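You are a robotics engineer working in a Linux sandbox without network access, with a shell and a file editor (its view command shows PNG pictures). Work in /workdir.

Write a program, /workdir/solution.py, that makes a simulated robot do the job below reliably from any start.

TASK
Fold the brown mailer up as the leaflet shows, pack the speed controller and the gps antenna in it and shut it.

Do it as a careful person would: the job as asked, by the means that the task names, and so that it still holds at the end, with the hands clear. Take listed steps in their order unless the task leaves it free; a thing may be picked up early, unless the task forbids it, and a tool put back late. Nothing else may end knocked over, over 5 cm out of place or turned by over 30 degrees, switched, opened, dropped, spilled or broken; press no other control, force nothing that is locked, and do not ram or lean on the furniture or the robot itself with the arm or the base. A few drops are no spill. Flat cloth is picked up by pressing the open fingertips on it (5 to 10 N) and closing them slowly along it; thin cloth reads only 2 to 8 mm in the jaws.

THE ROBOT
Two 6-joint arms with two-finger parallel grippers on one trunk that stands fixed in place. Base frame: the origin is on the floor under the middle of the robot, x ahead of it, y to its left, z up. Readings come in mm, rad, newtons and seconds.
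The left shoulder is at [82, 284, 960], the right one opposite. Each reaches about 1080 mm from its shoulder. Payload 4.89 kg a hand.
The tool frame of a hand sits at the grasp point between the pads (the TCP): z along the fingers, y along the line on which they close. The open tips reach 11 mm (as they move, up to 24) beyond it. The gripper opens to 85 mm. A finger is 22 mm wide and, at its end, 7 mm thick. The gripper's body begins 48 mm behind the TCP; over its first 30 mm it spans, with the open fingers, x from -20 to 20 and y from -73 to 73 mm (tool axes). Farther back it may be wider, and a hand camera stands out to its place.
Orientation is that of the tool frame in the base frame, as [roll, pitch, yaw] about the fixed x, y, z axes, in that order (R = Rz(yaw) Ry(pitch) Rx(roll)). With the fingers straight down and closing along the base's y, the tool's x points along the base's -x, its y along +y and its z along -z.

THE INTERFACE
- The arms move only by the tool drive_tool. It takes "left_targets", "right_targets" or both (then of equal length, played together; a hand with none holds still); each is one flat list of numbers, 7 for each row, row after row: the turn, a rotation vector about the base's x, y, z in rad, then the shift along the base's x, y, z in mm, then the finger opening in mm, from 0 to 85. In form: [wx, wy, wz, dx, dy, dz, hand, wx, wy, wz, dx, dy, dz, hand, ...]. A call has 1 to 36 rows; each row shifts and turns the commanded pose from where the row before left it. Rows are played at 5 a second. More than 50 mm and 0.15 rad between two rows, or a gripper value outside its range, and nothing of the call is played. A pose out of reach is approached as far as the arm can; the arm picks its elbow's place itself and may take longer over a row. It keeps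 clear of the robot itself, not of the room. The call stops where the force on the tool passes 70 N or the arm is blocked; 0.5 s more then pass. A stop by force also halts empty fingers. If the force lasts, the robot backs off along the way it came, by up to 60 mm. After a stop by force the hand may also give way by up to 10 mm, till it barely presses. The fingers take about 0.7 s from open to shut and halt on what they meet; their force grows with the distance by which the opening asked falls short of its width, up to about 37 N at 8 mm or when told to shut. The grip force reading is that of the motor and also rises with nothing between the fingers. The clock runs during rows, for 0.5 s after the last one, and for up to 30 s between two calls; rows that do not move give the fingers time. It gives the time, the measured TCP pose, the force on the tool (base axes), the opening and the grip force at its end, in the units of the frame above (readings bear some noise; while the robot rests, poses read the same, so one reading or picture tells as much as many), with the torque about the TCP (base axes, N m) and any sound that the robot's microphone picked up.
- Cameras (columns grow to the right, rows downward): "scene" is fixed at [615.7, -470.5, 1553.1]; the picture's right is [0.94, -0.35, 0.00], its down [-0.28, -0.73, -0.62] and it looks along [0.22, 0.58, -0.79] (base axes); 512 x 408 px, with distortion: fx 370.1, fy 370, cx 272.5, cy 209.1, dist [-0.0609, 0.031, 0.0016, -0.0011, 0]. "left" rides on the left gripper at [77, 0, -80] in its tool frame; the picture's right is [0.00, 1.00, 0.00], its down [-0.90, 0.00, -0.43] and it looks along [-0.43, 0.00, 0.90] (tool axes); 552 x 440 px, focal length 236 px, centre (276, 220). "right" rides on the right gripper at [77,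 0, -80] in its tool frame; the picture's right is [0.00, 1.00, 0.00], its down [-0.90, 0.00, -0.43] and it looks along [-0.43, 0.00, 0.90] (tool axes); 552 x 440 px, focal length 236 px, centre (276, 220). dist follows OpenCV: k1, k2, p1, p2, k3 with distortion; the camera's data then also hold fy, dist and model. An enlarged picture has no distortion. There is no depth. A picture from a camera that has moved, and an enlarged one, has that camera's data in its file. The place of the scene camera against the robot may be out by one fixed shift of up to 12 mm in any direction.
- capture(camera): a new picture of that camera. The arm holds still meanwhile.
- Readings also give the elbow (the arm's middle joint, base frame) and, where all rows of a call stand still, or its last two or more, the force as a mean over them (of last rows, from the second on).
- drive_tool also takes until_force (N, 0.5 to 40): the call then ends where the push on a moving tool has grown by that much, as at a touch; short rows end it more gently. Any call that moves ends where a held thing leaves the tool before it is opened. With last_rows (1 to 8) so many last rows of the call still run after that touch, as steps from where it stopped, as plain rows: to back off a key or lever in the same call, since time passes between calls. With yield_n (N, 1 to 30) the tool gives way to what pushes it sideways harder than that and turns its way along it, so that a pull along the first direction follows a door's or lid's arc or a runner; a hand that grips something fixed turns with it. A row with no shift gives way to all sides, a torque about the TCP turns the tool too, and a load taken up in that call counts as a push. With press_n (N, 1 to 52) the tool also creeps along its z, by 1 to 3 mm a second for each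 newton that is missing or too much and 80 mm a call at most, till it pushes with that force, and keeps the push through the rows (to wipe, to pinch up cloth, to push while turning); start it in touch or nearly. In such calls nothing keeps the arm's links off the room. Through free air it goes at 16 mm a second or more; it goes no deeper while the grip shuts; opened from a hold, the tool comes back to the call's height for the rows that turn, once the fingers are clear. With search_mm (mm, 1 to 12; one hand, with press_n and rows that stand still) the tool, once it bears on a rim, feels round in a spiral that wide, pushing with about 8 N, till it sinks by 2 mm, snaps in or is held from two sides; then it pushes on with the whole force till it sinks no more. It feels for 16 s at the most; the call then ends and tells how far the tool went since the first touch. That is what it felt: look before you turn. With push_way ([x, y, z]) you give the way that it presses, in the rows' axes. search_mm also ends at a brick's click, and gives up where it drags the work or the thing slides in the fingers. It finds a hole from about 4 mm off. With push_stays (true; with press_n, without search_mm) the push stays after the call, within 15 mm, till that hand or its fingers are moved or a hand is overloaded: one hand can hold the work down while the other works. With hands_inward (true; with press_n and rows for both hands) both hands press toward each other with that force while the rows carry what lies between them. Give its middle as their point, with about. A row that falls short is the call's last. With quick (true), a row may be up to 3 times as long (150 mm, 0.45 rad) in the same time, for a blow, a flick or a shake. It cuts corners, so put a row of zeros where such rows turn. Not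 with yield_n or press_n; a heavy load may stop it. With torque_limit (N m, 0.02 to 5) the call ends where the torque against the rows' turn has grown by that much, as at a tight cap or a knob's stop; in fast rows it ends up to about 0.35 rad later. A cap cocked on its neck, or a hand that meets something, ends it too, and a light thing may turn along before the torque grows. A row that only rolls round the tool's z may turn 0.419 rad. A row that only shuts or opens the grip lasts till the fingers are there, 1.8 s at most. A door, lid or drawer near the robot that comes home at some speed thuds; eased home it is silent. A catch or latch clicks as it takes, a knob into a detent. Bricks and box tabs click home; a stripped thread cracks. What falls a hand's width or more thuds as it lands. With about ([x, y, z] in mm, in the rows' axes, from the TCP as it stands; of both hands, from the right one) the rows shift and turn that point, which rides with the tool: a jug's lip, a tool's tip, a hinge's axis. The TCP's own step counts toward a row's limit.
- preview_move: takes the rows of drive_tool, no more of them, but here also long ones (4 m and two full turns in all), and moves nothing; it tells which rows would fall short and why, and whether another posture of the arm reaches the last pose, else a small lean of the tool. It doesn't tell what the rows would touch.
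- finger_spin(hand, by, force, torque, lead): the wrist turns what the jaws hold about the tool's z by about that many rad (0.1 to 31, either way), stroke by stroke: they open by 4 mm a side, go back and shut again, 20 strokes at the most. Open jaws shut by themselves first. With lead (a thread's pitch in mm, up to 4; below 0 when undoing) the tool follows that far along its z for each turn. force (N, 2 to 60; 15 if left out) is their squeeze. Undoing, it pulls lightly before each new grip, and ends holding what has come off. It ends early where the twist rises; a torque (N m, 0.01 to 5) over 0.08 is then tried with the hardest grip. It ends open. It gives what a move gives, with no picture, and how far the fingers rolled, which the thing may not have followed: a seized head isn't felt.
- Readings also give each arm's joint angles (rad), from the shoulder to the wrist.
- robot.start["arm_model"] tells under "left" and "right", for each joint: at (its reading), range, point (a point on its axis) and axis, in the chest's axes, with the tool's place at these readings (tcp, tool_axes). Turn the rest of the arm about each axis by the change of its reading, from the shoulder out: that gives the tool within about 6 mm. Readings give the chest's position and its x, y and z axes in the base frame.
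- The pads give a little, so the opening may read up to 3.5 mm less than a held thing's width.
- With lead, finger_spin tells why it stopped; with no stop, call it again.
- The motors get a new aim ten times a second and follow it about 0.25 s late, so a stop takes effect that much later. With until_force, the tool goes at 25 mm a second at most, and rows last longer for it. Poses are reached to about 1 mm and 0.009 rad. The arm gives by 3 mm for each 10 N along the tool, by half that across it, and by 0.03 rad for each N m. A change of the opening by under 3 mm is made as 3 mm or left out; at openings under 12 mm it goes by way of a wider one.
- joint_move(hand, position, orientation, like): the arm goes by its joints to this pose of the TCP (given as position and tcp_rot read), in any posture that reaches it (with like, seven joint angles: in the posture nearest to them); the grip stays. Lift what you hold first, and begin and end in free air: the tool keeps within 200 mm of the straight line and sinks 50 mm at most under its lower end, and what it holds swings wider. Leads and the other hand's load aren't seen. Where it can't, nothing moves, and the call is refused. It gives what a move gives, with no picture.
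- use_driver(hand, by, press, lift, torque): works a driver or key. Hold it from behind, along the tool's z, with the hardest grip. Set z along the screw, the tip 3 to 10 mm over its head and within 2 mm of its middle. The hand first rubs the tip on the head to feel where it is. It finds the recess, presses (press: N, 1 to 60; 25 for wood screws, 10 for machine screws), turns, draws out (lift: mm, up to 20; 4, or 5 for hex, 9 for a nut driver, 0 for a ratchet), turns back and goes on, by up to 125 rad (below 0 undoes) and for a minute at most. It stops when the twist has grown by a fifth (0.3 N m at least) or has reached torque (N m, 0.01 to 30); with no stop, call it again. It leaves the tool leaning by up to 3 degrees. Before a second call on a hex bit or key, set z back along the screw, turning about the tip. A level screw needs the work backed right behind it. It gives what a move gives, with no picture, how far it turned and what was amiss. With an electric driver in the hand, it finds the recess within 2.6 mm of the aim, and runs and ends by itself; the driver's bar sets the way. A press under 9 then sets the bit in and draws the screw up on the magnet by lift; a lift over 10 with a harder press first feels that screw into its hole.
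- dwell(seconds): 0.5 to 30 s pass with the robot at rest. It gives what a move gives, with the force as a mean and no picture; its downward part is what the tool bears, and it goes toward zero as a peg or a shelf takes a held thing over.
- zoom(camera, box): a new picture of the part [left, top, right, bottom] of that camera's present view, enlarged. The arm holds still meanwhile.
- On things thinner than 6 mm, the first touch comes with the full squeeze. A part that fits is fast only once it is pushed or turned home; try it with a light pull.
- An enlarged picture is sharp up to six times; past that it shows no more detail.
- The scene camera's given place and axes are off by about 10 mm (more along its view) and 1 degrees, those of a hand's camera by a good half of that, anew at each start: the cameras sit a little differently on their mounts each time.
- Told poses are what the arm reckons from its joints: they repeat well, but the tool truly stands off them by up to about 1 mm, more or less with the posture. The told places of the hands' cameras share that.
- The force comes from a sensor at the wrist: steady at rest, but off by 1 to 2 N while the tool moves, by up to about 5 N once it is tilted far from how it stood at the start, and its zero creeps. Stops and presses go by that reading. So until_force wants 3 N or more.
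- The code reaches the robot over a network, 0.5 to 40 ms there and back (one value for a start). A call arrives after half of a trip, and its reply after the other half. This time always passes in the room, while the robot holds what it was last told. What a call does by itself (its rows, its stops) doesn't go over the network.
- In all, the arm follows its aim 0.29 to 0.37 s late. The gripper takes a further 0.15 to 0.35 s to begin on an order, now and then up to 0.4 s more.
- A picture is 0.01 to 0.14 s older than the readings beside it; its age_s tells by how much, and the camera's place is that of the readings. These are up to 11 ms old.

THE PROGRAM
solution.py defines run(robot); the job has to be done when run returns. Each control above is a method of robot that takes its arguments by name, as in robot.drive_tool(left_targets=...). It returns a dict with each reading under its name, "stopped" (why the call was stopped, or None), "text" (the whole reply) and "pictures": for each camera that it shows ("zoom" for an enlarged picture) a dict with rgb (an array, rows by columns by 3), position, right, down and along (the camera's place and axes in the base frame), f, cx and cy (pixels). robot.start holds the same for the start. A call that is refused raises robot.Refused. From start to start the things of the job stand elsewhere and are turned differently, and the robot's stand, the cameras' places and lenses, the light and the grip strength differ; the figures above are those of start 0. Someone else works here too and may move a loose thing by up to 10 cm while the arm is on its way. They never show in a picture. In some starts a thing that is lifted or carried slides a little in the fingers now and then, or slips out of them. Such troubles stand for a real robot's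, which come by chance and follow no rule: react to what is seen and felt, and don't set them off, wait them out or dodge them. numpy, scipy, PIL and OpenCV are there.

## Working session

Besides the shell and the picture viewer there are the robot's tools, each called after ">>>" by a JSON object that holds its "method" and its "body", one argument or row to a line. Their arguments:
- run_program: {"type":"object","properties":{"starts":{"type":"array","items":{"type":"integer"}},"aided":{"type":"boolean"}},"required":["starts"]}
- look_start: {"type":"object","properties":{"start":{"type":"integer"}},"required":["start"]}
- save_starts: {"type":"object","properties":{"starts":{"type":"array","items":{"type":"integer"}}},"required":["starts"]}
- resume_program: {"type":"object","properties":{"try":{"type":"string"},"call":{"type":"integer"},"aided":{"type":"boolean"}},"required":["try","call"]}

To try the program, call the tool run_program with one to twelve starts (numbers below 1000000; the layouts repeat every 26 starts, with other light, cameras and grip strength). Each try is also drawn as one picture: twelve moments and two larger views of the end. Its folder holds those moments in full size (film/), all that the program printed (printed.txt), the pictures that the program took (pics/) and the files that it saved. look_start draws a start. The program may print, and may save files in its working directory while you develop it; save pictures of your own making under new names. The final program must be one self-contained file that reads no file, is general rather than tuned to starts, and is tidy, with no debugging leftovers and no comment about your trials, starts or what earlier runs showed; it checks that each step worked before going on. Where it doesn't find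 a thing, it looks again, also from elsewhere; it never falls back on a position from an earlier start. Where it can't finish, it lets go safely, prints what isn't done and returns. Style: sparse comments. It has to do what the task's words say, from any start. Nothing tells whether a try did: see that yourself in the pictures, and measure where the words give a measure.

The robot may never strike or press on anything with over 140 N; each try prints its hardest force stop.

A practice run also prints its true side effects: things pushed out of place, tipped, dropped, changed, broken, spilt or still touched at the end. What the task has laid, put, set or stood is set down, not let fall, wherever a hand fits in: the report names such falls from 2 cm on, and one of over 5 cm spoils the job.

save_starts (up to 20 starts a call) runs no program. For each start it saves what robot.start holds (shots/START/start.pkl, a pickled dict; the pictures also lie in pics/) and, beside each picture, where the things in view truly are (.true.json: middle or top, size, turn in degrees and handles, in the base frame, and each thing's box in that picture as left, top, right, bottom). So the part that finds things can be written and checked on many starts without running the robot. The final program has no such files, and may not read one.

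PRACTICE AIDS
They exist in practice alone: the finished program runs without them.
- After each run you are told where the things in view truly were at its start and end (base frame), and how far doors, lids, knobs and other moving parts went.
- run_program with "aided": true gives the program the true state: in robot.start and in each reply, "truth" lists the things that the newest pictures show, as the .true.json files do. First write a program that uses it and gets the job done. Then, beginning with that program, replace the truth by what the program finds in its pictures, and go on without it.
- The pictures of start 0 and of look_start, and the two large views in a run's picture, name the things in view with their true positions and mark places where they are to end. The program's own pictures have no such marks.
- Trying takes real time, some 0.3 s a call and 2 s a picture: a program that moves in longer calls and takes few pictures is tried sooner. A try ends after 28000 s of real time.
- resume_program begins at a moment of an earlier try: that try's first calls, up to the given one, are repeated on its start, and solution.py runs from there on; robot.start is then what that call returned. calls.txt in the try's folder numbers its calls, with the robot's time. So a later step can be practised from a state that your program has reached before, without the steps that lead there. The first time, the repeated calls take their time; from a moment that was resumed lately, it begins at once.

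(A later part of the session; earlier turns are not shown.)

```bash
cd /workdir && cat src/d_job.py
```

```text
# ---------------------------------------------------------------- the job

WORK_Y = -100.0
SWEPT = 290.0
PRESS_POINTS = [vec(s * x, y, 0) for s in (1, -1) for x, y in (
    (178, 0), (113, 0), (50, 0), (50, -78), (100, -75), (55, 80), (100, 75), (50, 175), (90, 162), (35, 232))]
SLOTS = {'speed controller': (1, 1), 'gps antenna': (-1, -4)}
LID_CREASES = {'lid': 6, 'tuck': 15, ('wing', 1): 10, ('wing', -1): 10}


class Job:
    def __init__(self, robot):
        self.arms = Arms(robot)
        self.mounts = {hand: np.zeros(6) for hand in HANDS}
        self.mailer = self.edge = self.held = None
        self.items = {}

    # ---- looking

    def capture(self, hand):
        return View(self.arms.robot.capture(camera=hand)['pictures'][hand], hand, self.mounts[hand])

    def look(self, poses):
        self.arms.travel({hand: [drawn_in(hand, pose)] for hand, pose in poses.items()})
        return [self.capture(hand) for hand in poses]

    def aside(self, hand):
        return lookout(vec(self.edge + 130, HANDS[hand] * 330, TABLE), 370, -90 * HANDS[hand], 10)

    def rest(self, hand):
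        self.arms.travel({hand: [self.aside(hand)]})

    def note_items(self, views):
        for view in views:
            for name, frame in find_items(view).items():
                if view.hand == ITEMS[name][0] or name not in self.items:
                    self.items[name] = frame

    def survey(self):
        """Finds the blank and the table's edge, and calibrates both hand cameras on the blank."""
        for y, pitch in ((290, 10), (200, 20), (360, 5), (250, 15)):
            for mount in self.mounts.values():
                mount[:] = 0
            wide = {hand: lookout(vec(800, s * y, TABLE), 370, -90 * s, pitch) for hand, s in HANDS.items()}
            views = self.look(wide)
            mailer, agreement = refine(views, search_blank(views))
            self.edge = find_edge(views)
            if agreement < 0.15 or self.edge is None:
                continue
            self.arms.travel({'right': [shifted(wide['right'], (-60, y - 480, 0))]})
            for hand, s in HANDS.items():
                for twist, distance in ((80, 330), (0, 260), (-90, 330)):
                    views += self.look({hand: lookout(mailer.middle, distance, twist * s, 20)})
                self.arms.travel({hand: [shifted(wide[hand], (-60, s * (480 - y), 0))]})
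            for _ in range(2):
                self.mailer, agreement = refine(views, mailer, mounts=self.mounts)
                mailer = self.mailer
            self.edge = find_edge(views)
            if agreement > 0.7 and self.edge:
                return self.note_items(views[:2])
        raise Failed('the flat mailer was not found')

    def find_blank(self):
        for distance, pitch in ((330, 10), (380, 20), (300, 0)):
            views = self.look({hand: lookout(self.mailer.middle + (0, s * 60, 0), distance, -90 * s, pitch, 12)
                               for hand, s in HANDS.items()})
            self.note_items(views)
            for guess in (lambda: climb(views, self.mailer, 16), lambda: search_blank(views)):
                mailer, agreement = refine(views, guess())
                if agreement > 0.7:
                    self.mailer = mailer
                    return
        raise Failed('the flat mailer was lost from sight')

    def observe(self, hands, loose, distance=340):
        """The mailer as the free hands see it from their sides."""
        fits = []
        for pitch in (0, 18, -12, 9):
            target = carry(self.mailer.panel['bottom'], (0, 10, 40))
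            views = self.look({hand: lookout(target, distance, -90 * HANDS[hand], pitch, 30 * HANDS[hand])
                               for hand in hands})
            mailer, agreement = refine(views, self.mailer, loose)
            fits.append((mailer, agreement))
            other = scan(views, mailer if agreement > 0.65 else climb(views, self.mailer, 32), loose)
            if other is not mailer:
                fits.append(refine(views, other, loose))
            mailer, agreement = max(fits, key=lambda fit: fit[1])
            if agreement > 0.72:
                break
        if agreement < 0.55:
            raise Failed('the mailer does not look as it should')
        return mailer

    # ---- the two items

    def find_item(self, name):
        hand = ITEMS[name][0]
        s = HANDS[hand]
        spots = [self.items.pop(name)[0]] if name in self.items else []
        spots += [vec(self.edge + x, s * y, TABLE) for x, y in ((180, 330), (130, 130), (300, 250), (100, 450))]
        for spot in spots:
            distance = 400 if norm(spot - self.mailer.middle) < 220 else 330
            found = find_items(self.look({hand: lookout(spot, distance, -90 * s, 15)})[0])
            if name in found:
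                return found[name]
        raise Failed(f'the {name} was not found')

    def choose_grasp(self, name, item):
        """The item's frame turned as suits the hand best, and the open grasp in that frame."""
        hand, width = ITEMS[name]
        outward = from_shoulder(hand, item[0])
        lean = np.clip((norm(outward) - 860) / 5, 9, 32)
        grasp = tips(vec(0, 0, 5 + 11 * sin(lean)), -90, lean, 180, width)
        options = [((item[0], item[1] @ rot(Z, turn)), opened(grasp, width + spare))
                   for turn in range(0, 360, 15 if name == 'gps antenna' else 180) for spare in (28, 8)]
        return max(options, key=lambda o: min(room_for(place(*o), self.mailer), 15) + o[1][2] / 10
                   + o[0][1][:, 0] @ outward / norm(outward))

    def holds(self, name):
        hand, width = ITEMS[name]
        return abs(self.arms.width(hand) - width + 1) < 5

    def pick(self, name):
        """Lifts the item a little. Returns the hand's pose in the item's frame."""
        arms, (hand, width) = self.arms, ITEMS[name]
        item = self.items.get(name) or self.find_item(name)
        for _ in range(7):
            self.items[name] = item
            item, grasp = self.choose_grasp(name, item)
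            above = place(item, backed(grasp, 85))
            arms.travel({hand: [drawn_in(hand, shifted(above, 140 * Z)), above]})
            seen = find_items(self.capture(hand), item[0][2]).get(name)
            if seen is None or norm(seen[0] - item[0]) > 25:
                arms.withdraw(hand, 100)
                item = seen or self.find_item(name)
                continue
            turn = 0 if name == 'gps antenna' else wrap(2 * heading(item[1].T @ seen[1][:, 0])) / 2
            item = (seen[0], item[1] @ rot(Z, turn))
            arms.move(hand, [backed(grasp, 75)], item)
            if not arms.move(hand, [grasp], item, until_force=8):
                arms.grip(hand, width - 12)
                if self.holds(name):
                    arms.move(hand, [shifted(arms.aim[hand], 20 * Z)])
                if self.holds(name):
                    return opened(grasp, width - 12)
            arms.grip(hand, grasp[2])
            arms.withdraw(hand, 120)
        raise Failed(f'the {name} could not be picked up')

    def set_down(self, name, pose, spare):
        """Lowers the held item till it touches and lets go, unless it has met something too high up."""
        arms, (hand, width) = self.arms, ITEMS[name]
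        arms.move(hand, [shifted(pose, -2 * Z)], until_force=4)
        if self.holds(name) and arms.aim[hand][0][2] > pose[0][2] + 10:
            return False
        arms.grip(hand, width + spare)
        clear = backed(arms.aim[hand], 25)
        arms.move(hand, [clear, shifted(clear, 65 * Z)])
        return True

    def room_at(self, spot):
        """How far spot lies outside what the mailer and the hands will sweep."""
        stops = [self.mailer.middle, vec(self.edge + 110, WORK_Y, TABLE), vec(*self.work_place(20), TABLE)]
        way = np.vstack([np.linspace(a, b, 10) for a, b in zip(stops, stops[1:])])
        return np.linalg.norm(way - spot, axis=1).min() - SWEPT

    def clear_way(self):
        for name, (hand, _) in ITEMS.items():
            s = HANDS[hand]
            for attempt in range(5):
                if name not in self.items:
                    self.items[name] = self.find_item(name)
                spot = self.items[name][0]
                if self.room_at(spot) > 0 and norm(from_shoulder(hand, spot)) < 900:
                    break
                if attempt == 4:
                    raise Failed(f'the {name} could not be moved out of the way')
                grasp = self.pick(name)
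                parks = (flat(self.edge + 85, s * y, 0) for y in range(300, 900, 10))
                self.items[name] = next(park for park in parks if self.room_at(park[0]) > 25)
                pose = place(self.items[name], grasp)
                self.arms.travel({hand: [shifted(pose, 20 * Z)]})
                if not self.set_down(name, pose, 20):
                    raise Failed(f'there is no room to put the {name} aside')
                self.items[name] = self.find_item(name)

    # ---- laying the blank at the table's edge

    def drag(self, goal):
        """One stroke of two pressing fingertips toward the goal."""
        start, rest = self.mailer, wrap(goal.yaw - self.mailer.yaw)
        turn = np.clip(1.25 * rest, -60, 60)
        target = goal.middle if abs(turn) < 60 else vec(self.edge + 115, -60, TABLE)
        shift = 1.08 * (target - start.middle)
        count = int(max(abs(turn) / 4, norm(shift) / 8, 4))
        way = [start.moved(*shift[:2] * min(1, 1.6 * t), turn * max(0, 1.25 * t - 0.25))
               for t in np.linspace(0, 1, count + 1)]
        options = {}
        for hand, s in HANDS.items():
            axes = [rot(Z, m.yaw - start.yaw - turn / 2) @ rot(X, -25 * s) @ rot(Y, -15) @ rot(Z, 90 * s) @ DOWN
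                    for m in way]
            options[hand] = []
            for point in PRESS_POINTS:
                track = np.array([carry(m.frame, point) for m in way])
                poses = [(p + 13 * Z - tip_length(0) * a[:, 2], a, 0) for p, a in zip(track, axes)]
                inside = np.abs(track[:, 0] - self.edge - 160).max() < 140
                if inside and all(in_reach(hand, shifted(pose, 90 * Z)) for pose in poses):
                    options[hand].append((track, poses))
        pairs = [(norm(a[0] - b[0]) + (a - b)[:, 1].min(), dict(left=left, right=right))
                 for a, left in options['left'] for b, right in options['right'] if (a - b)[:, 1].min() > 140]
        if not pairs:
            raise Failed('there is no place to press on the mailer')
        ways = max(pairs, key=lambda pair: pair[0])[1]
        self.arms.travel({hand: [shifted(way[0], (0, 0, 90)), way[0]] for hand, way in ways.items()})
        self.arms.press(HANDS, 10)
        sunk = {hand: (self.arms.aim[hand][0] - way[0][0]) * Z for hand, way in ways.items()}
        self.arms.drive({hand: [shifted(pose, sunk[hand]) for pose in way[1:]] for hand, way in ways.items()},
                        press_n=10, push_way=[0, 0, -1])
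        self.arms.drive({hand: [shifted(self.arms.aim[hand], (0, 0, 90))] for hand in HANDS})

    def lay_at_edge(self):
        goal = Mailer(self.edge + 58.5, WORK_Y, -90)
        for _ in range(12):
            self.clear_way()
            crease = carry(self.mailer.frame, FRONT - 42 * X)
            if (abs(crease[0] - self.edge - 6) < 7 and abs(wrap(self.mailer.yaw + 90)) < 5
                    and abs(self.mailer.y - WORK_Y) < 30):
                return
            self.drag(goal)
            self.find_blank()
        raise Failed('the blank could not be laid at the edge')

    # ---- folding

    def take_hold(self, hand, panel, pose):
        self.held = (hand, panel, pose)

    def bring(self, folds=(), middle=None, yaw=None, lift=0, hop=0):
        """Leads the held panel so that the mailer comes to this place and these folds."""
        hand, panel, pose = self.held
        start = self.mailer
        shift = vec(0, 0, 0) if middle is None else vec(*middle, TABLE) - start.middle
        turn = 0 if yaw is None else yaw - start.yaw
        change = {name: angle - start.folds.get(name, 0) for name, angle in dict(folds).items()}
        count = int(max(norm(shift) / 15, abs(turn) / 6, *(abs(c) / 5 for c in change.values()), 1))
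        way = []
        for t in np.arange(1, count + 1) / count:
            self.mailer = start.moved(*t * shift[:2], t * turn).folded(
                {name: start.folds.get(name, 0) + t * c for name, c in change.items()})
            way.append(shifted(place(self.mailer.panel[panel], pose), (0, 0, t * lift + hop * sin(180 * t))))
        self.arms.drive({hand: way})

    def follow(self, loose):
        """Sees how far the front wall has slid in the pinch and how the creases stand."""
        seen = self.observe(['left'], loose)
        slid = relative(self.mailer.frame, seen.frame)[0][0]
        hand, panel, pose = self.held
        self.take_hold(hand, panel, shifted(pose, (-slid, 0, 0)))
        self.mailer = self.mailer.moved(*slid * self.mailer.frame[1][:2, 0], 0)
        return seen.folds

    def work_place(self, y):
        return min(self.edge + 140, max(self.edge + 70, 745)), y

    def raise_front(self):
        arms = self.arms
        for _ in range(3):
            self.lay_at_edge()
            frame, path = self.mailer.frame, scoop_path()
            hold = place(frame, tips(vec(-40, 20, 12), -90, 25, 170))
            self.rest('left')
            arms.travel({'right': [place(frame, shifted(path[0], 60 * Z))]})
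            arms.travel({'left': [shifted(hold, (0, 0, 80)), hold]})
            arms.press(['left'], 15, push_stays=True)
            seen, agreement = refine([self.capture('right')], self.mailer)
            caught = agreement > 0.3 and norm(seen.middle - self.mailer.middle) < 8
            if caught:
                arms.move('right', path, frame, step=20)
                caught = 1.5 < arms.grip('right', 0) < 7
            arms.move('left', [shifted(hold, (0, 20, 90))])
            self.rest('left')
            if caught:
                break
            arms.grip('right', 20)
            arms.withdraw('right', 100)
            self.find_blank()
        else:
            raise Failed('the front wall could not be gripped')
        self.mailer = Mailer(self.mailer.x, self.mailer.y, wrap(self.mailer.yaw), {'front': 35})
        self.take_hold('right', 'front', front_pinch())
        self.bring({'front': 90}, lift=1)
        self.bring(middle=(self.edge + 100, -60), yaw=45, lift=1)
        self.bring(middle=self.work_place(-20), yaw=90, lift=0.5)
        self.follow({'front': 3})

    def raise_back(self):
        arms = self.arms
        for _ in range(3):
            frame = self.mailer.frame
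            hold = [tips(vec(*p), 210, 58, 65) for p in ((74, 129, 110), (62, 102, 40), (62, 102, 16))]
            arms.travel({'left': [place(frame, hold[0])]})
            arms.move('left', hold[1:], frame)
            arms.press(['left'], 15, push_stays=True)
            self.bring({'bottom': 93, 'back': 93, 'front': -3})
            self.bring({'bottom': 125, 'back': 125})
            self.bring({'bottom': 75, 'back': 75, 'front': 15})
            arms.move('left', [tips(vec(*p), 210, 58, 65) for p in ((66, 111, 30), (170, 140, 50), (280, 160, 110))],
                      frame)
            self.bring({'bottom': 0, 'back': 52, 'front': 90})
            self.bring({'front': 118}, lift=0.5)
            self.bring({'front': 85}, lift=0.5)
            folds = self.follow({'front': 3, 'back': 15, 'lid': 6})
            self.mailer = self.mailer.folded({'back': folds['back']})
            if folds['back'] > 38:
                return
        raise Failed('the back wall does not stay up')

    def fold_ears(self, s):
        hand, folds = HAND_ON[s], self.mailer.folds
        ears = {('front ear', s): (-1, 90 - folds['front']), ('back ear', s): (1, 87 - folds['back'])}
        sticking_out = list(ears)
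        for _ in range(3):
            for ear in sticking_out:
                wall, lean = ears[ear]
                path = [place(self.mailer.frame, pose) for pose in ear_path(s, wall, max(lean, 0))]
                self.arms.travel({hand: path[:1]})
                self.arms.drive({hand: path[1:]}, step=25)
                self.mailer = self.mailer.folded({ear: 85})
            folds = self.observe([hand], {**dict.fromkeys(ears, 0), 'front': 3, 'back': 5, 'lid': 5}).folds
            sticking_out = [ear for ear in ears if folds[ear] < 60]
            if not sticking_out:
                return self.rest(hand)
        raise Failed('the ears do not stay in')

    def roll_side(self, s):
        arms, hand = self.arms, HAND_ON[s]
        clicks, path = arms.clicks, raise_path(s)
        arms.travel({hand: [place(self.mailer.panel['bottom'], path[0])]})
        arms.move(hand, path[1:], self.mailer.panel['bottom'], step=25)
        if s > 0:
            self.bring({'bottom': 88.5, 'back': 88.5, 'front': 88}, lift=-3)
        frame, (over, squeeze) = self.mailer.panel['bottom'], roll_paths(s)
        arms.move(hand, over, frame, step=15)
        arms.move(hand, squeeze, frame)
        for gap in (10.5, 10, 11, 9.5):
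            # With the jaws barely shut, the pad's friction draws the tab down into its slot.
            arms.move(hand, [at_wall(s, 85 - gap, 27, gap)] * 4, frame)
            arms.move(hand, [at_wall(s, 85 - gap, 17, gap)], frame, step=1.5)
            arms.grip(hand, 6)
            if arms.clicks > clicks:
                break
            arms.grip(hand, 18)
            arms.move(hand, [at_wall(s, 70, 27, 18)], frame)
        else:
            raise Failed('a side wall does not lock')
        self.mailer = self.mailer.folded({'back': 90, 'front': 89, ('front ear', s): 90, ('back ear', s): 90,
                                          ('outer', s): 90, ('top', s): 81, ('inner', s): 99})

    def fold_left_side(self):
        self.fold_ears(1)
        self.bring({'bottom': 85, 'back': 85, 'lid': 0})
        # The back crease slips outward as the back wall meets the table.
        self.mailer = self.mailer.moved(*5 * self.mailer.frame[1][:2, 1], 0).folded(
            {'bottom': 82.3, 'back': 82.3, 'front': 87.7})
        self.bring(lift=-3)
        self.roll_side(1)

    def change_hands(self):
        arms = self.arms
        if not 7 < arms.grip('left', 0) < 14:
            raise Failed('the finished side wall could not be gripped')
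        self.take_hold('left', 'bottom', at_wall(1, 80, 18))
        arms.grip('right', 16)
        arms.withdraw('right', 60)
        self.rest('right')

    def fold_right_side(self):
        self.change_hands()
        self.bring({'bottom': 0}, (max(self.edge + 40, 660), 0), hop=3)
        self.fold_ears(-1)
        self.bring({'bottom': 90}, self.work_place(30), lift=-2, hop=3)
        self.roll_side(-1)
        self.arms.grip('right', 24)
        self.arms.withdraw('right', 80)
        self.rest('right')
        self.bring({'bottom': 0}, (max(self.edge + 10, 660), 0), hop=3)
        self.arms.grip('left', 26)
        self.arms.move('left', [at_wall(1, 67, 85, 26, -12), at_wall(1, 150, 150, 26)], self.mailer.frame)
        self.held = None
        self.press_tabs_home()

    def press_tabs_home(self):
        arms = self.arms
        self.mailer = self.observe(HANDS, {'lid': 6})
        ways = {hand: [place(self.mailer.frame, tips(vec(s * x, -8, z), 90, 12, 90 - 90 * s))
                       for x, z in ((120, 150), (80, 95), (80, 70))] for hand, s in HANDS.items()}
        arms.travel({hand: way[:2] for hand, way in ways.items()})
        arms.drive({hand: way[2:] for hand, way in ways.items()})
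        arms.press(HANDS, 20)
        arms.drive({hand: way[1::-1] for hand, way in ways.items()})

    # ---- packing and shutting

    def lies_in_slot(self, name, item):
        (x, y, _), axes = relative(self.mailer.frame, item)
        if name == 'gps antenna':
            return abs(x) < 41 and abs(y) < 18
        return abs(x) + 40 * abs(axes[0, 0]) < 44 and abs(y) + 19 * abs(axes[0, 0]) < 8

    def beside_box(self, name, grasp, out, height):
        s = SLOTS[name][0]
        return place(self.mailer.frame, place((vec(s * out, -25, height), rot(Z, 90 + s * out / 12)), grasp))

    def true_grasp(self, name, grasp):
        """The grasp as the camera shows it, in case the item has slid in the fingers."""
        hand = ITEMS[name][0]
        item = place(self.arms.measured(hand), relative(grasp, ORIGIN))
        seen = find_items(self.capture(hand), item[0][2]).get(name)
        slid = relative(item, seen)[0][0] if seen else 0
        return shifted(grasp, -slid * X) if 5 < abs(slid) < 25 else grasp

    def lay_in(self, name, grasp):
        arms, (hand, width), (s, y) = self.arms, ITEMS[name], SLOTS[name]
        # Tilted, the item leaves room between the outer finger and the side wall.
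        slot = swung((vec(s * 36, y, CARD), rot(Z, 90)), vec(s * (36 - width / 2), y, CARD), -s * Y, 13)
        for _ in range(3):
            if norm(arms.aim[hand][0] - self.mailer.middle) < 170:
                arms.move(hand, [shifted(arms.aim[hand], (TABLE + 100 - arms.aim[hand][0][2]) * Z)])
                arms.travel({hand: [self.beside_box(name, grasp, 160, 75)]})
            arms.travel({hand: [self.beside_box(name, grasp, 236, 20)]})
            if not self.holds(name):
                return
            self.mailer = self.observe([HAND_ON[-s]], {'lid': 6})
            self.rest(HAND_ON[-s])
            grasp = self.true_grasp(name, grasp)
            pose = place(self.mailer.frame, place(slot, grasp))
            arms.travel({hand: [self.beside_box(name, grasp, 160, 20), self.beside_box(name, grasp, 150, 72),
                                shifted(pose, 68 * Z)]})
            if not self.holds(name) or self.set_down(name, pose, 7):
                return
        raise Failed(f'the {name} does not go into the mailer')

    def pack_item(self, name):
        arms, hand = self.arms, ITEMS[name][0]
        for _ in range(6):
            arms.travel({h: [self.aside(h)] for h in HANDS})
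            self.lay_in(name, self.pick(name))
            arms.move(hand, [opened(shifted(arms.aim[hand], 20 * Z), 85)])
            item = find_items(self.capture(hand), TABLE + CARD).get(name)
            arms.travel({hand: [self.beside_box(name, tips(110 * Z, -90, width=85), 230, 70)]})
            if item and self.lies_in_slot(name, item):
                return
            self.items[name] = item or self.mailer.frame
            self.items[name] = self.find_item(name)
            if self.lies_in_slot(name, self.items[name]):
                return
        raise Failed(f'the {name} could not be laid in the mailer')

    def pack(self):
        self.mailer = self.observe(HANDS, {'lid': 6})
        for name in ITEMS:
            self.pack_item(name)

    def sweep(self, holder, pinch, sweeper, path):
        """One hand pinches the card while the other runs along path."""
        arms, frame = self.arms, self.mailer.frame
        near = backed(pinch, 85)
        far = shifted(near, (70 * HANDS[holder], -20, 70))
        arms.travel({holder: [place(frame, far), place(frame, near)],
                     sweeper: [place(frame, shifted(path[0], 50 * Z))]})
        if not arms.move(holder, [pinch], frame, until_force=6) and 1.5 < arms.grip(holder, 0) < 7:
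            arms.move(sweeper, path, frame, step=25)
        arms.grip(holder, pinch[2])
        arms.move(holder, [near, far], frame)

    def fold_flaps(self):
        flaps = [('tuck', 55, ('left', tips(vec(55, 51.5, 108), 90, 45, 0, 30), 'right', tuck_path()))]
        flaps += [(('wing', s), 85, (HAND_ON[-s], tips(vec(-45 * s, -51.5, 35), -90 * s, width=22),
                                     HAND_ON[s], wing_path(s))) for s in (1, -1)]
        self.mailer = self.observe(HANDS, LID_CREASES)
        for name, angle, hands in flaps:
            for _ in range(3):
                self.sweep(*hands)
                self.mailer = self.mailer.folded({name: angle})
                self.mailer = self.observe(HANDS, LID_CREASES)
                if self.mailer.folds[name] > angle - 14:
                    break
            else:
                raise Failed('a flap of the lid does not stay folded')

    def press_lid(self):
        """Presses the lid down at its front edge. Tells whether it went down level."""
        arms, frame, over = self.arms, self.mailer.frame, tips(vec(0, -36, 80), -90)
        arms.travel({'right': [place(frame, shifted(over, 60 * Z)), place(frame, over)]})
        arms.press(['right'], 8)
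        height = arms.aim['right'][0][2] - tip_length(0) - TABLE
        arms.move('right', [shifted(over, 100 * Z)], frame)
        return height < on_lid(88, 87)[2]

    def shut(self):
        arms, frame, path = self.arms, self.mailer.frame, shut_path()
        hold = [tips(vec(x, -5, z), 90, 35, 0) for x, z in ((140, 180), (86, 100), (86, 70))]
        arms.travel({'left': [place(frame, hold[0])]})
        arms.move('left', hold[1:], frame)
        arms.press(['left'], 12, push_stays=True)
        arms.travel({'right': [place(frame, path[0])]})
        arms.move('right', path[1:], frame)
        arms.move('left', hold[1::-1], frame)
        self.mailer = self.mailer.folded({'lid': 89, 'tuck': 90, ('wing', 1): 90, ('wing', -1): 90})
        self.mailer = self.observe(HANDS, LID_CREASES)
        if self.mailer.folds['lid'] < 70 or not self.press_lid():
            raise Failed('the lid does not stay shut')

    def let_go(self):
        arms = self.arms
        for name, (hand, _) in ITEMS.items():
            arms.sync(hand)
            try:
                if self.holds(name):
                    arms.move(hand, [shifted(arms.aim[hand], -100 * Z)], until_force=4)
                arms.grip(hand, min(85, arms.width(hand) + 14))
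                arms.withdraw(hand, 110)
            except (Failed, arms.robot.Refused) as trouble:
                print(f'The {hand} hand may not be clear: {trouble}.')

    def steps(self):
        return (('find the mailer', self.survey),
                ('fold the front wall', self.raise_front),
                ('fold the back wall', self.raise_back),
                ('fold the first side', self.fold_left_side),
                ('fold the second side', self.fold_right_side),
                ('pack the items', self.pack),
                ('fold the flaps of the lid', self.fold_flaps),
                ('shut the lid', self.shut))


def run(robot):
    job = Job(robot)
    steps = job.steps()
    for done, (_, step) in enumerate(steps):
        try:
            step()
        except (Failed, robot.Refused) as trouble:
            print(f'Stopped: {trouble}. Not done:', ', '.join(name for name, _ in steps[done:]))
            job.let_go()
            return
    print('The mailer is packed and shut.')
```

```bash
cd /workdir && cat src/b_see.py && cat dev/hook.py dev/build.py dev/sum.py dev/g.sh
```

```text
# ---------------------------------------------------------------- seeing

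ITEMS = {'speed controller': ('left', 38.0), 'gps antenna': ('right', 52.0)}
ITEM_HEIGHT = 16.0
EDGE_BAND = 12.0


def sample(image, uv):
    uv = np.asarray(uv, np.float32)
    grid = uv.reshape(len(uv), -1, 2)
    return cv2.remap(image, grid[..., 0], grid[..., 1], cv2.INTER_LINEAR).reshape(uv.shape[:-1] + image.shape[2:])


class View:
    """A hand camera's picture. card is +1 on card, -1 on anything else and 0 where it can't be told."""

    def __init__(self, picture, hand, mount):
        self.hand, self.mount = hand, mount
        self.origin = np.array(picture['position'], float)
        self.axes = np.column_stack([picture[k] for k in ('right', 'down', 'along')]).astype(float)
        self.focal, self.centre = picture['f'], vec(picture['cx'], picture['cy'])
        rgb = cv2.GaussianBlur(np.asarray(picture['rgb'], np.float32), (0, 0), 0.6) + 1
        light = rgb.mean(2)
        pale = rgb[light > np.percentile(light, 55)]
        for _ in range(3):
            white = np.median(pale, 0)
            tint = np.ptp(pale / white, axis=1)
            pale = pale[tint <= np.percentile(tint, 70)]
        self.rgb = rgb / white
        r, g, b = np.moveaxis(self.rgb, 2, 0)
        self.light = (r + g + b) / 3
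        self.warm = (r - b) / (r + b + 0.04)
        self.green = (g - np.maximum(r, b)) / (g + 0.1)
        dark = ((self.light < 0.3) & (cv2.blur(self.warm, (3, 3)) < 0.12)).astype(np.uint8)
        dark = cv2.dilate(cv2.morphologyEx(dark, cv2.MORPH_OPEN, np.ones((5, 5))), np.ones((7, 7)))
        self.card = (np.clip((self.warm - 0.14) / 0.12, -1, 1) * (1 - dark)).astype(np.float32)
        self.small = cv2.resize(self.card, None, fx=0.25, fy=0.25, interpolation=cv2.INTER_AREA)

    def pose(self, mount=None):
        mount = self.mount if mount is None else mount
        return self.origin + self.axes @ mount[:3], self.axes @ rot(mount[3:], 1)

    def project(self, points, mount=None):
        origin, axes = self.pose(mount)
        q = (points - origin) @ axes
        return self.centre + self.focal * q[..., :2] / np.maximum(q[..., 2:], 5)

    def ground(self, uv, z):
        origin, axes = self.pose()
        ray = axes @ np.append((uv - self.centre) / self.focal, 1)
        return origin + ray * (z - origin[2]) / ray[2]

    def from_above(self, image, xs, ys, z):
        grid = np.stack([*np.meshgrid(xs, ys, indexing='ij'), np.full((len(xs), len(ys)), z)], -1)
        return sample(image, self.project(grid))

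    def silhouette(self, mailer, scale):
        image = np.zeros([round(n * scale) for n in self.card.shape], np.uint8)
        slabs = mailer.slabs()
        uv = (self.project(np.vstack(slabs)) + 0.5) * scale - 0.5
        uv = np.clip(uv * 16, -2e5, 2e5).astype(np.int32)
        for corners in np.split(uv, np.cumsum([len(s) for s in slabs])[:-1]):
            cv2.fillConvexPoly(image, cv2.convexHull(corners), 1, shift=4)
        return image

    def overlap(self, mailer):
        return float((self.silhouette(mailer, 0.25) * self.small).sum())

    def outline(self, mailer, reach):
        """Rim points on the silhouette, their normals, where card really ends, and how many were looked for."""
        uv = self.project(mailer.rim())
        mask = self.silhouette(mailer, 3)
        depth = sample(cv2.distanceTransform(mask, cv2.DIST_L2, 3), uv * 3 + 1)
        soft = cv2.GaussianBlur(mask.astype(np.float32), (0, 0), 4)
        normal = np.column_stack([sample(soft, uv * 3 + 1 - d) - sample(soft, uv * 3 + 1 + d) for d in np.eye(2)])
        steep = np.linalg.norm(normal, axis=1)
        inside = ((uv > 4) & (uv < vec(*self.card.shape[::-1]) - 5)).all(1)
        index = np.flatnonzero(inside & (depth < 2.2) & (steep > 0.16))
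        uv, normal = uv[index], normal[index] / steep[index, None]
        if len(index) == 0:
            return index, normal, uv, 0
        steps = np.arange(-reach - 4, reach + 4.1, 0.5)
        across = uv[:, None] + steps[:, None] * normal[:, None]
        line = sample(self.card, across)
        windows = np.lib.stride_tricks.sliding_window_view(line, 17, axis=1)
        drop = np.minimum(windows[..., :4].mean(2), -windows[..., -4:].mean(2))
        rise = np.gradient(sample(self.rgb, across)[..., 2], axis=1).clip(1e-3)
        best = np.argmax(np.minimum(drop, 0.3) + 2 * rise[:, 8:-8] - 0.01 * np.abs(steps[8:-8]), axis=1)
        weight = rise ** 3 * (np.abs(steps - steps[8:-8][best, None]) < 1.6)
        offset = weight @ steps / weight.sum(1)
        found = drop[np.arange(len(uv)), best] > 0.15
        visible = found | (np.abs(line).min(1, where=np.abs(steps) > 1.6, initial=1) > 0.02)
        return index[found], normal[found], (uv + offset[:, None] * normal)[found], visible.sum()


def cover(views, mailer):
    return sum(view.overlap(mailer) for view in views)


def climb(views, mailer, stride, loose=()):
    """Slides, turns and folds the model till its silhouette covers the most card."""
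    best = cover(views, mailer)
    while stride > 1.5:
        tries = [mailer.moved(*(step * d)) for d in np.diag([1, 1, 0.5]) for step in (stride, -stride)]
        tries += [mailer.folded({name: mailer.folds.get(name, 0) + step})
                  for name in loose for step in (stride, -stride)]
        scores = [cover(views, m) for m in tries]
        if max(scores) > best + 1:
            best, mailer = max(scores), tries[int(np.argmax(scores))]
        else:
            stride /= 2
    return mailer


def scan(views, mailer, loose):
    """Tries each loose crease at all angles, and takes another where that covers clearly more card."""
    for name in loose:
        best = max((mailer.folded({name: angle}) for angle in range(-30, 120, 15)), key=lambda m: cover(views, m))
        if cover(views, best) > cover(views, mailer) + 10:
            mailer = best
    return mailer


def refine(views, mailer, loose=(), mounts=()):
    """Fits the place, the loose creases (name: spread) and the given camera mounts to the card's edges.

    Returns the mailer and the share of its visible outline that agrees with the pictures."""
    loose, guess = {name: spread for name, spread in dict(loose).items() if spread}, mailer
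    spread = np.array([50, 50, 50, *loose.values(), *[8, 8, 8, 1, 1, 1] * len(mounts)], float)
    p = np.concatenate([np.zeros(3 + len(loose)), *[mounts[hand] for hand in mounts]])

    def unpack(p):
        folds = {name: guess.folds.get(name, 0) + change for name, change in zip(loose, p[3:])}
        return guess.folded(folds).moved(*p[:3]), dict(zip(mounts, p[3 + len(loose):].reshape(-1, 6)))

    def misfit(p):
        model, mount = unpack(p)
        rim = model.rim()
        return np.concatenate([((view.project(rim[index], mount.get(view.hand)) - uv) * normal).sum(1)
                               for view, (index, normal, uv, _) in zip(views, seen)] + [p / spread])

    for reach in (10, 6, 3, 2):
        seen = [view.outline(mailer, reach) for view in views]
        if sum(len(s[0]) for s in seen) < 25:
            return guess, 0.0
        fit = least_squares(misfit, p, loss='cauchy', f_scale=reach / 4, max_nfev=15)
        p = fit.x
        mailer, mount = unpack(p)
        for hand in mounts:
            mounts[hand][:] = mount[hand]
    return mailer, (np.abs(fit.fun[:-len(p)]) < 1.5).sum() / sum(s[3] for s in seen)


def search_blank(views):
    xs, ys = np.arange(450, 1020, 5), np.arange(-640, 640, 5)
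    solid = cv2.blur(sum(v.from_above(v.card, xs, ys, TABLE + CARD) for v in views).clip(-1, 1), (33, 33))
    i, j = np.unravel_index(np.argmax(solid), solid.shape)
    tries = [climb(views, Mailer.around(vec(xs[i], ys[j]), yaw), 24) for yaw in range(0, 360, 20)]
    return max(tries, key=lambda m: cover(views, m))


def find_edge(views):
    """x of the table's near edge, from the inner border of its tan edging."""
    xs, ys = np.arange(480, 800), np.arange(-500, 500, 4)
    score = np.zeros(len(xs))
    for view in views:
        card = view.from_above(view.card, xs, ys, TABLE)
        band, beyond = np.roll(card, 5, 0), np.maximum(np.roll(card, -5, 0), np.roll(card, -15, 0))
        blue = np.gradient(view.from_above(view.rgb[..., 2], xs, ys, TABLE), axis=0)
        score += (((band > 0.5) & (beyond < -0.3)) * blue.clip(0)).sum(1)
    score[:8] = score[-16:] = 0
    near = np.abs(xs - xs[np.argmax(score)]) <= 3
    return xs[near] @ score[near] / score[near].sum() - EDGE_BAND if score.max() > 1.5 else None


def finned(view, frame):
    """How much the patch at frame looks like cooling fins: rippled, mid grey and not brown."""
    uv = view.project(carry(frame, np.moveaxis(np.mgrid[-10:10:0.5, -14:14:0.5, 0:1][..., 0], 0, 2)))
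    light = sample(view.light, uv)
    fine, coarse = (cv2.GaussianBlur(light.mean(0), (0, 0), sigma) for sigma in (1, 3))
    return (4 * np.median(np.abs(fine - coarse)) / max(light.mean(), 0.05) - abs(np.median(light) - 0.52)
            - 2 * max(np.median(sample(view.warm, uv)) - 0.04, 0))


def find_items(view, level=TABLE):
    """name: frame under the item's middle. Both carry a green label; the controller's lies at its +x end."""
    top, span, found = level + ITEM_HEIGHT, np.arange(-60, 60.1, 0.5), {}
    blobs = cv2.morphologyEx((view.green > 0.1).astype(np.uint8), cv2.MORPH_CLOSE, np.ones((3, 3)))
    _, _, stats, centres = cv2.connectedComponentsWithStats(blobs)
    for k in np.argsort(stats[1:, cv2.CC_STAT_AREA]) + 1:
        centre = view.ground(centres[k], top)
        if stats[k, cv2.CC_STAT_AREA] < 20 or norm(centre - view.origin) > 800:
            continue
        green, light = (view.from_above(image, centre[0] + span, centre[1] + span, top)
                        for image in (view.green, view.light))
        offsets = np.stack(np.meshgrid(span, span, indexing='ij'), -1)
        near = np.linalg.norm(offsets, axis=2) < 27
        label = near & (green > max(0.06, 0.5 * np.percentile(green[near], 95)))
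        if label.sum() < 600 or light[near].min() <= 0:
            continue
        middle, size, angle = cv2.minAreaRect(offsets[label].astype(np.float32))
        centre, axes = vec(*(centre[:2] + middle), level), rot(Z, angle + 90 * (size[0] > size[1]))
        x, y = np.moveaxis((offsets - middle) @ axes[:2, :2], 2, 0)
        beside = np.maximum(np.abs(x) - min(size) / 2, np.abs(y) - max(size) / 2)
        pale = np.median(light[(beside > 1) & (beside < 3)]) > 1.15 * np.median(light[label])
        if pale and 17 < min(size) < 24.5 and 25 < max(size) < 33:
            found['gps antenna'] = (centre, np.eye(3))
        elif 24.5 < min(size) < 32 and 30 < max(size) < 40:
            axes = max(axes, axes @ rot(Z, 180), key=lambda a: finned(view, (centre + a @ (-32, 0, ITEM_HEIGHT), a)))
            found['speed controller'] = (centre - 25 * axes[:, 0], axes)
    return found




# ======== dev hook
import inspect, pickle, base64
np.set_printoptions(precision=1, suppress=True, linewidth=200)
_LOG = open('log.txt', 'w')
def log(*a):
    _LOG.write(' '.join(str(x) for x in a) + '\n'); _LOG.flush()
SH={'right front ear':'rfe','front wall':'FW','right outer wall':'row','right wall top':'rwt','right inner wall':'riw','left front ear':'lfe','right back ear':'rbe','left outer wall':'low','back wall':'BW','left wall top':'lwt','left inner wall':'liw','left back ear':'lbe','left lid wing':'lw','lid':'LID','right lid wing':'rw','tuck flap':'TF'}
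def _where():
    o=[(f.function,f.lineno) for f in inspect.stack(0)[2:14] if (hasattr(Job,f.function) or f.function=='experiment') and f.function not in ('look','capture')]
    return '<'.join(f'{f}:{l}' for f,l in o[:2])
class Spy:
    def __init__(s,r): s.r=r; s.start=r.start; s.Refused=r.Refused; s.n=0; s.shots=0; s.T={}; s.shown={}; s.t=0
    def truth(s,r):
        T={t['name'].replace('brown mailer ',''):t for t in r.get('truth') or []}; s.T.update(T); o=''
        m=T.get('brown mailer')
        if m:
            now=(*m['centre'],m['yaw'],m['tilt'])
            if now!=s.shown.get('m'): o+='M(%.0f %.0f %.0f y%.0f t%.0f)'%now; s.shown['m']=now
        for k in SH:
            if k in T and abs(T[k]['now']-s.shown.get(k,0))>1.5: o+=f' {SH[k]}={T[k]["now"]:.0f}'; s.shown[k]=T[k]['now']
        for k in ITEMS:
            if k in T and norm(vec(*T[k]['centre'])-s.shown.get(k,0))>2: o+=f' {k[:3]}{[round(x) for x in T[k]["centre"]]}'; s.shown[k]=vec(*T[k]['centre'])
        return o
    def drive_tool(s,**k):
        r=s.r.drive_tool(**k); s.n+=1; s.t=r['time_s']
        odd=[l[:150] for l in r['text'].split('\n') if not any(l.startswith(x) for x in ('time_s','left_','right_','chest','left joints allow','right joints allow','hardest press','stops so far'))]
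        odd=['TOUCH' if 'as much as was asked' in l else l for l in odd]
        o=''.join(f' {h[0]}F={np.round(r[h+"_wrist_force"]).astype(int)} w={r[h+"_width"]}' for h in HANDS if h+'_targets' in k)
        log(f'[{s.n}] {s.t:.0f}s',_where(),o,s.truth(r),*(['!!']+odd if odd else []))
        return r
    def __getattr__(s,name):
        def f(**k):
            r=getattr(s.r,name)(**k); s.n+=1; o=s.truth(r); s.shots+=1
            if o: log(f'[{s.n}] {name}',o)
            return r
        return f
def show(m): return '%.1f %.1f y%.1f '%(m.x,m.y,wrap(m.yaw))
_refine=refine
def refine(views,mailer,loose=(),mounts=()):
    m,a=_refine(views,mailer,loose,mounts); t=SPY.T.get('brown mailer'); c=carry(m.panel['bottom'],(0,0,1.5))
    log(f'   SEE[{SPY.n}]',_where(),len(views),show(m),f'a={a:.2f}',{k:round(m.folds[k]) for k in loose} or '','err',np.r_[c[:2]-t['centre'][:2],wrap(m.yaw-t['yaw'])] if t else '',dict(mounts) or '')
    FITS.append(([v.k for v in views],(mailer.x,mailer.y,mailer.yaw,mailer.folds),dict(loose),{v.hand:v.mount.copy() for v in views},dict(SPY.T),_where())); pickle.dump(FITS,open('fits.pkl','wb'))
    return m,a
FITS=[]
_init=View.__init__
def init(v,*a): _init(v,*a); v.k=SPY.shots-1
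View.__init__=init
_items=find_items
def find_items(view,*a):
    f=_items(view,*a)
    if f and _where().split(':')[0] not in ('note_items',): log(f'   ITEM[{SPY.n}]',{k[:3]:v[0][:2]-(SPY.T[k]['centre'][:2] if k in SPY.T else 0) for k,v in f.items()})
    return f
_steps=Job.steps
def steps(job):
    out=[]
    def wrapped(i,name,step):
        def f():
            st={k:v for k,v in vars(job).items() if k!='arms'}; m=st['mailer']; st['mailer']=m and (m.x,m.y,m.yaw,m.folds); st['aim']=job.arms.aim
            pickle.dump((SPY.n,st),open(f'state{i}.pkl','wb')); log(f'== step {i} {name} after call {SPY.n} edge {job.edge}')
            try: step()
            except Failed as e: log('FAILED',e); raise
        return f
    if RESUME:
        st=pickle.loads(base64.b64decode(RESUME))[1]; job.arms.aim=st.pop('aim'); st['mailer']=st['mailer'] and Mailer(*st['mailer']); vars(job).update(st)
    if 'experiment' in globals():
        for h in HANDS: job.arms.aim[h]=opened(job.arms.measured(h),0 if job.arms.reading[h+'_finger_force']>15 else min(85,job.arms.width(h)))
        return [('exp',wrapped(99,'exp',lambda:experiment(job)))]
    return [(name,wrapped(i,name,step)) for i,(name,step) in enumerate(_steps(job))][FIRST:LAST]
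Job.steps=steps
_run=run
def run(robot):
    global SPY
    SPY=Spy(robot); _run(SPY); log('END',SPY.n,SPY.t)
"build.py final | dev [last] | resume RUN first [last]"
import sys,glob,pickle,base64,os,ast
os.chdir('/workdir'); a=sys.argv[1:]
s=''.join(open(f).read() for f in sorted(glob.glob('src/*.py')))
if a[0]!='final':
    R,first,last=None,0,99
    X=''
    if a[0]=='exp': X=open(a.pop()).read(); a[0]='resume'
    if a[0]=='resume':
        first=int(a[2]); f=glob.glob(f'runs/{a[1]}*/**/state{first}.pkl',recursive=True)[0]; b=open(f,'rb').read(); R=base64.b64encode(b); print(f,'call',pickle.loads(b)[0]); a=a[2:]
    if len(a)>1: last=int(a[1])
    s+=open('dev/hook.py').read()+f'RESUME,FIRST,LAST={R!r},{first},{last}\n'+X
ast.parse(s); open('solution.py','w').write(s)
import sys,glob,re,collections
for d in sorted(glob.glob(f'/workdir/runs/{sys.argv[1]}*'),key=lambda d:int(d.split('start')[1])):
    try: L=open(d+'/log.txt').read().split('\n')
    except Exception: continue
    src=open(d+'/solution.py').read().split('\n')
    def n(txt):
        ls=[i+1 for i,l in enumerate(src) if txt in l]
        return sum(1 for l in L if any(re.match(r'\[\d+\] \d+s \w+:%d\b'%k,l) for k in ls) and 'left the tool' not in l)
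    best=collections.defaultdict(float)
    err=0
    for l in L:
        m=re.search(r'SEE\[(\d+)\] \S+<(\w+):.* a=([\d.]+)',l)
        if m: best[m[1],m[2]]=max(best[m[1],m[2]],float(m[3]))
    low=[f'{k[1]}@{k[0]}={v:.2f}' for k,v in best.items() if v<.73 and k[1]!='survey']
    F=max(((sum(float(x)**2 for x in f.split())**.5),l.split()[2].split('<')[0]) for l in L for f in re.findall(r'F=\[([^\]]*)\]',l))
    print(d.split('/')[-1],'drags',n('self.arms.press(HANDS, 10)'),'scoops',n('caught = 1.5'),'back',n("arms.move('left', hold[1:], frame)")-n("arms.press(['left'], 6"),'ears',n('self.arms.drive({hand: path[1:]}, step=25)'),'latch',n('arms.grip(hand, 6)'),'picks',n('arms.grip(hand, width - 12)'),'sets',n('arms.grip(hand, width + spare)'),'sweeps',n('arms.grip(holder, pinch[2])'),'shuts',n("arms.press(['left'], 6"),'F %.0f %s'%F,low,[l for l in L if 'FAILED' in l])
#!/bin/bash
# g.sh RUN from to : compact log between steps
f=$(ls -d /workdir/runs/$1* | head -1)/log.txt
sed -n "/== step ${2:-0}/,/== step ${3:-100}/p" $f | sed -E 's/<[a-z_]+:[0-9]+//; s/; the commanded pose is now the measured one//; s/(observe|look|rest):[0-9]+ .*w=8[0-9.]+ *$//' | awk '{$1=$1};NF>2' | cut -c1-${W:-190}
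```

>>> {"method": "resume_program", "body": {
  "try": "048_start12",
  "call": 215,
  "aided": true
}}

```text
start 12: the program ran to its end; ended at 503 s after 22 calls; force stops 0; side effects: none; picture: runs/049_start12/film.png
truly, at the start (base frame, mm): brown mailer middle [800.0, -31.0, 741.0], turned 4.0 degrees; speed controller middle [934.0, 227.0, 748.0], turned 133.0 degrees; brown mailer inside top [799.0, -27.0, 743.0], turned 4.0 degrees; gps antenna middle [888.0, -234.0, 748.0], turned -145.0 degrees; brown mailer left front ear middle [703.0, -118.0, 741.0], turned to -0.0 degrees (shut 90.0, open 0.0); brown mailer front wall middle [806.0, -111.0, 741.0], turned to 0.0 degrees (shut 90.0, open 0.0); brown mailer left lid wing middle [694.0, 122.0, 741.0], turned to 0.0 degrees (shut 90.0, open 0.0); brown mailer left inner wall middle [622.0, -44.0, 741.0], turned to -0.0 degrees (shut 90.0, open 0.0); brown mailer left wall top middle [654.0, -42.0, 741.0], turned to -0.0 degrees (shut 90.0, open 0.0); brown mailer left outer wall middle [687.0, -39.0, 741.0], turned to -0.0 degrees (shut 90.0, open 0.0); brown mailer left back ear middle [691.0, 41.0, 741.0], turned to 0.0 degrees (shut 90.0, open 0.0); brown mailer tuck flap middle [782.0, 205.0, 741.0], turned to -0.0 degrees (shut 90.0, open 0.0); brown mailer lid middle [787.0, 129.0, 741.0], turned to -0.0 degrees (shut 90.0, open 0.0); brown mailer right front ear middle [908.0, -102.0, 741.0], turned to -0.0 degrees (shut 90.0, open 0.0); brown mailer back wall middle [793.0, 50.0, 741.0], turned to -0.0 degrees (shut 90.0, open 0.0)
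truly, at the end (base frame, mm): brown mailer middle [719.0, -3.0, 741.0], turned 91.0 degrees; brown mailer right lid wing middle [718.0, 70.0, 820.0], turned to 88.9 degrees (shut 90.0, open 0.0); brown mailer left lid wing middle [721.0, -75.0, 820.0], turned to 87.8 degrees (shut 90.0, open 0.0); brown mailer tuck flap middle [765.0, -2.0, 864.0], turned to 58.2 degrees (shut 90.0, open 0.0); brown mailer right wall top middle [718.0, 78.0, 801.0], turned to 83.3 degrees (shut 90.0, open 0.0); brown mailer left wall top middle [720.0, -83.0, 801.0], turned to 82.6 degrees (shut 90.0, open 0.0); brown mailer lid middle [704.0, -3.0, 836.0], turned to 44.3 degrees (shut 90.0, open 0.0); brown mailer right outer wall middle [718.0, 81.0, 771.0], turned to 89.6 degrees (shut 90.0, open 0.0); brown mailer left outer wall middle [720.0, -86.0, 771.0], turned to 89.6 degrees (shut 90.0, open 0.0); brown mailer back wall middle [668.0, -3.0, 771.0], turned to 91.2 degrees (shut 90.0, open 0.0); brown mailer front wall middle [770.0, -2.0, 771.0], turned to 89.9 degrees (shut 90.0, open 0.0)
truly, parts that move: brown mailer left front ear turns from 90 (shut) to 0 (open) degrees: -0 at the start, -0 to 90 on the way, 89.4 at the end; brown mailer front wall turns from 90 (shut) to 0 (open) degrees: 0 at the start, -0.5 to 118.4 on the way, 89.9 at the end; brown mailer left lid wing turns from 90 (shut) to 0 (open) degrees: 0 at the start, -1.4 to 88.8 on the way, 87.8 at the end; brown mailer left inner wall turns from 90 (shut) to 0 (open) degrees: -0 at the start, -0 to 109.3 on the way, 96.7 at the end; brown mailer left wall top turns from 90 (shut) to 0 (open) degrees: -0 at the start, -0.1 to 99.3 on the way, 82.6 at the end; brown mailer left outer wall turns from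 90 (shut) to 0 (open) degrees: -0 at the start, -0.3 to 90.4 on the way, 89.6 at the end; brown mailer left back ear turns from 90 (shut) to 0 (open) degrees: 0 at the start, 0 to 90 on the way, 89.5 at the end; brown mailer tuck flap turns from 90 (shut) to 0 (open) degrees: -0 at the start, -0 to 115.3 on the way, 58.2 at the end
Stopped: the lid does not stay shut. Not done: exp
```

```bash
cd /workdir && cut -c1-260 runs/049_start12/log.txt; ls runs/049_start12 runs/049_start12/film
```

```text
== step 99 exp after call 0 edge 630.9672382576799
[1] 473s shut:1117<experiment:1246  lF=[-1 -2  0] w=0.0 M(718 -1 741 y91 t0) rfe=89 row=90 rwt=83 riw=96 rbe=89 low=90 lwt=82 liw=97 lw=86 rw=89 TF=54 spe[718, 36, 751] gps[724, -38, 751]
[2] 475s shut:1118<experiment:1246  lF=[-2 -1  1] w=0.0  FW=90 BW=89
[3] 477s shut:1119<experiment:1246  lF=[-3 -1 11] w=0.0 
[4] 478s shut:1120<experiment:1246  rF=[0 0 0] w=34.9 
[5] 480s shut:1121<experiment:1246  rF=[1 0 4] w=34.9  LID=5 TF=108
        L 4.6 T 107.5 tip [ -3.3 140.9]
[6] 482s shut:1121<experiment:1246  rF=[0 0 6] w=33.3  BW=91 LID=25 TF=112
        L 24.9 T 111.6 tip [-25.3 114.3]
[7] 485s shut:1121<experiment:1246  rF=[1 2 4] w=40.3  lw=88 LID=42
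        L 42.2 T 112.9 tip [-36.8  88.5]
[8] 486s shut:1121<experiment:1246  rF=[0 1 5] w=41.3 M(718 -2 741 y91 t0) LID=48 TF=115
        L 47.8 T 114.6 tip [-37.7  79.3]
[9] 488s shut:1121<experiment:1246  rF=[3 0 6] w=46.7  LID=52 TF=112
        L 52.2 T 111.5 tip [-41.5  73.1]
[10] 488s shut:1121<experiment:1246  rF=[4 0 7] w=47.4  LID=56
        L 56.5 T 112.9 tip [-41.   65.8]
[11] 490s shut:1121<experiment:1246  rF=[4 1 5] w=51.5  LID=64 TF=115
        L 63.5 T 115.3 tip [-38.9  54.4]
[12] 491s shut:1121<experiment:1246  rF=[-2 -1  3] w=73.3 M(719 -2 741 y91 t0) LID=69 TF=78
        L 68.6 T 78.3 tip [-69.   54.5]
[13] 493s shut:1121<experiment:1246  rF=[-3 -2  8] w=73.6  LID=84 TF=58
        L 84.3 T 57.7 tip [-78.9  30.5]
[14] 495s shut:1121<experiment:1246  rF=[0 0 0] w=75.5  LID=44
        L 44.3 T 58.2 tip [-67.5 120.9]
[15] 496s shut:1122<experiment:1246  lF=[-2 -2  1] w=0.0 M(719 -3 741 y91 t0)
[16] 498s observe:694<shut:1124  lF=[-2 -1  0] w=85.1 rF=[0 0 0] w=85.1  lbe=90
   SEE[18] observe:696<shut:1124 2 719.5 -2.2 y90.3  a=0.48 {'lid': 89, 'tuck': 90, ('wing', 1): 90, ('wing', -1): 90} err [ 0.5  0.8 -0.7] 
   SEE[18] observe:700<shut:1124 2 720.3 -0.4 y90.6  a=0.85 {'lid': 46, 'tuck': 55, ('wing', 1): 90, ('wing', -1): 90} err [ 1.3  2.6 -0.4] 
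FAILED the lid does not stay shut
[19] 500s let_go:1135  lF=[-2 -1  0] w=85.1 
[20] 501s let_go:1136  lF=[-1 -1  0] w=85.1  lfe=89
[21] 502s let_go:1135  rF=[0 0 0] w=85.1 
[22] 503s let_go:1136  rF=[ 0 -1  0] w=85.1 
END 22 503.1
runs/049_start12:
calls.txt
film
film.png
fits.pkl
log.txt
pics
printed.txt
solution.py
state99.pkl

runs/049_start12/film:
00_0s.png
01_26s.png
02_53s.png
03_85s.png
04_113s.png
05_145s.png
06_172s.png
07_218s.png
08_274s.png
09_343s.png
10_428s.png
11_503s.png
```

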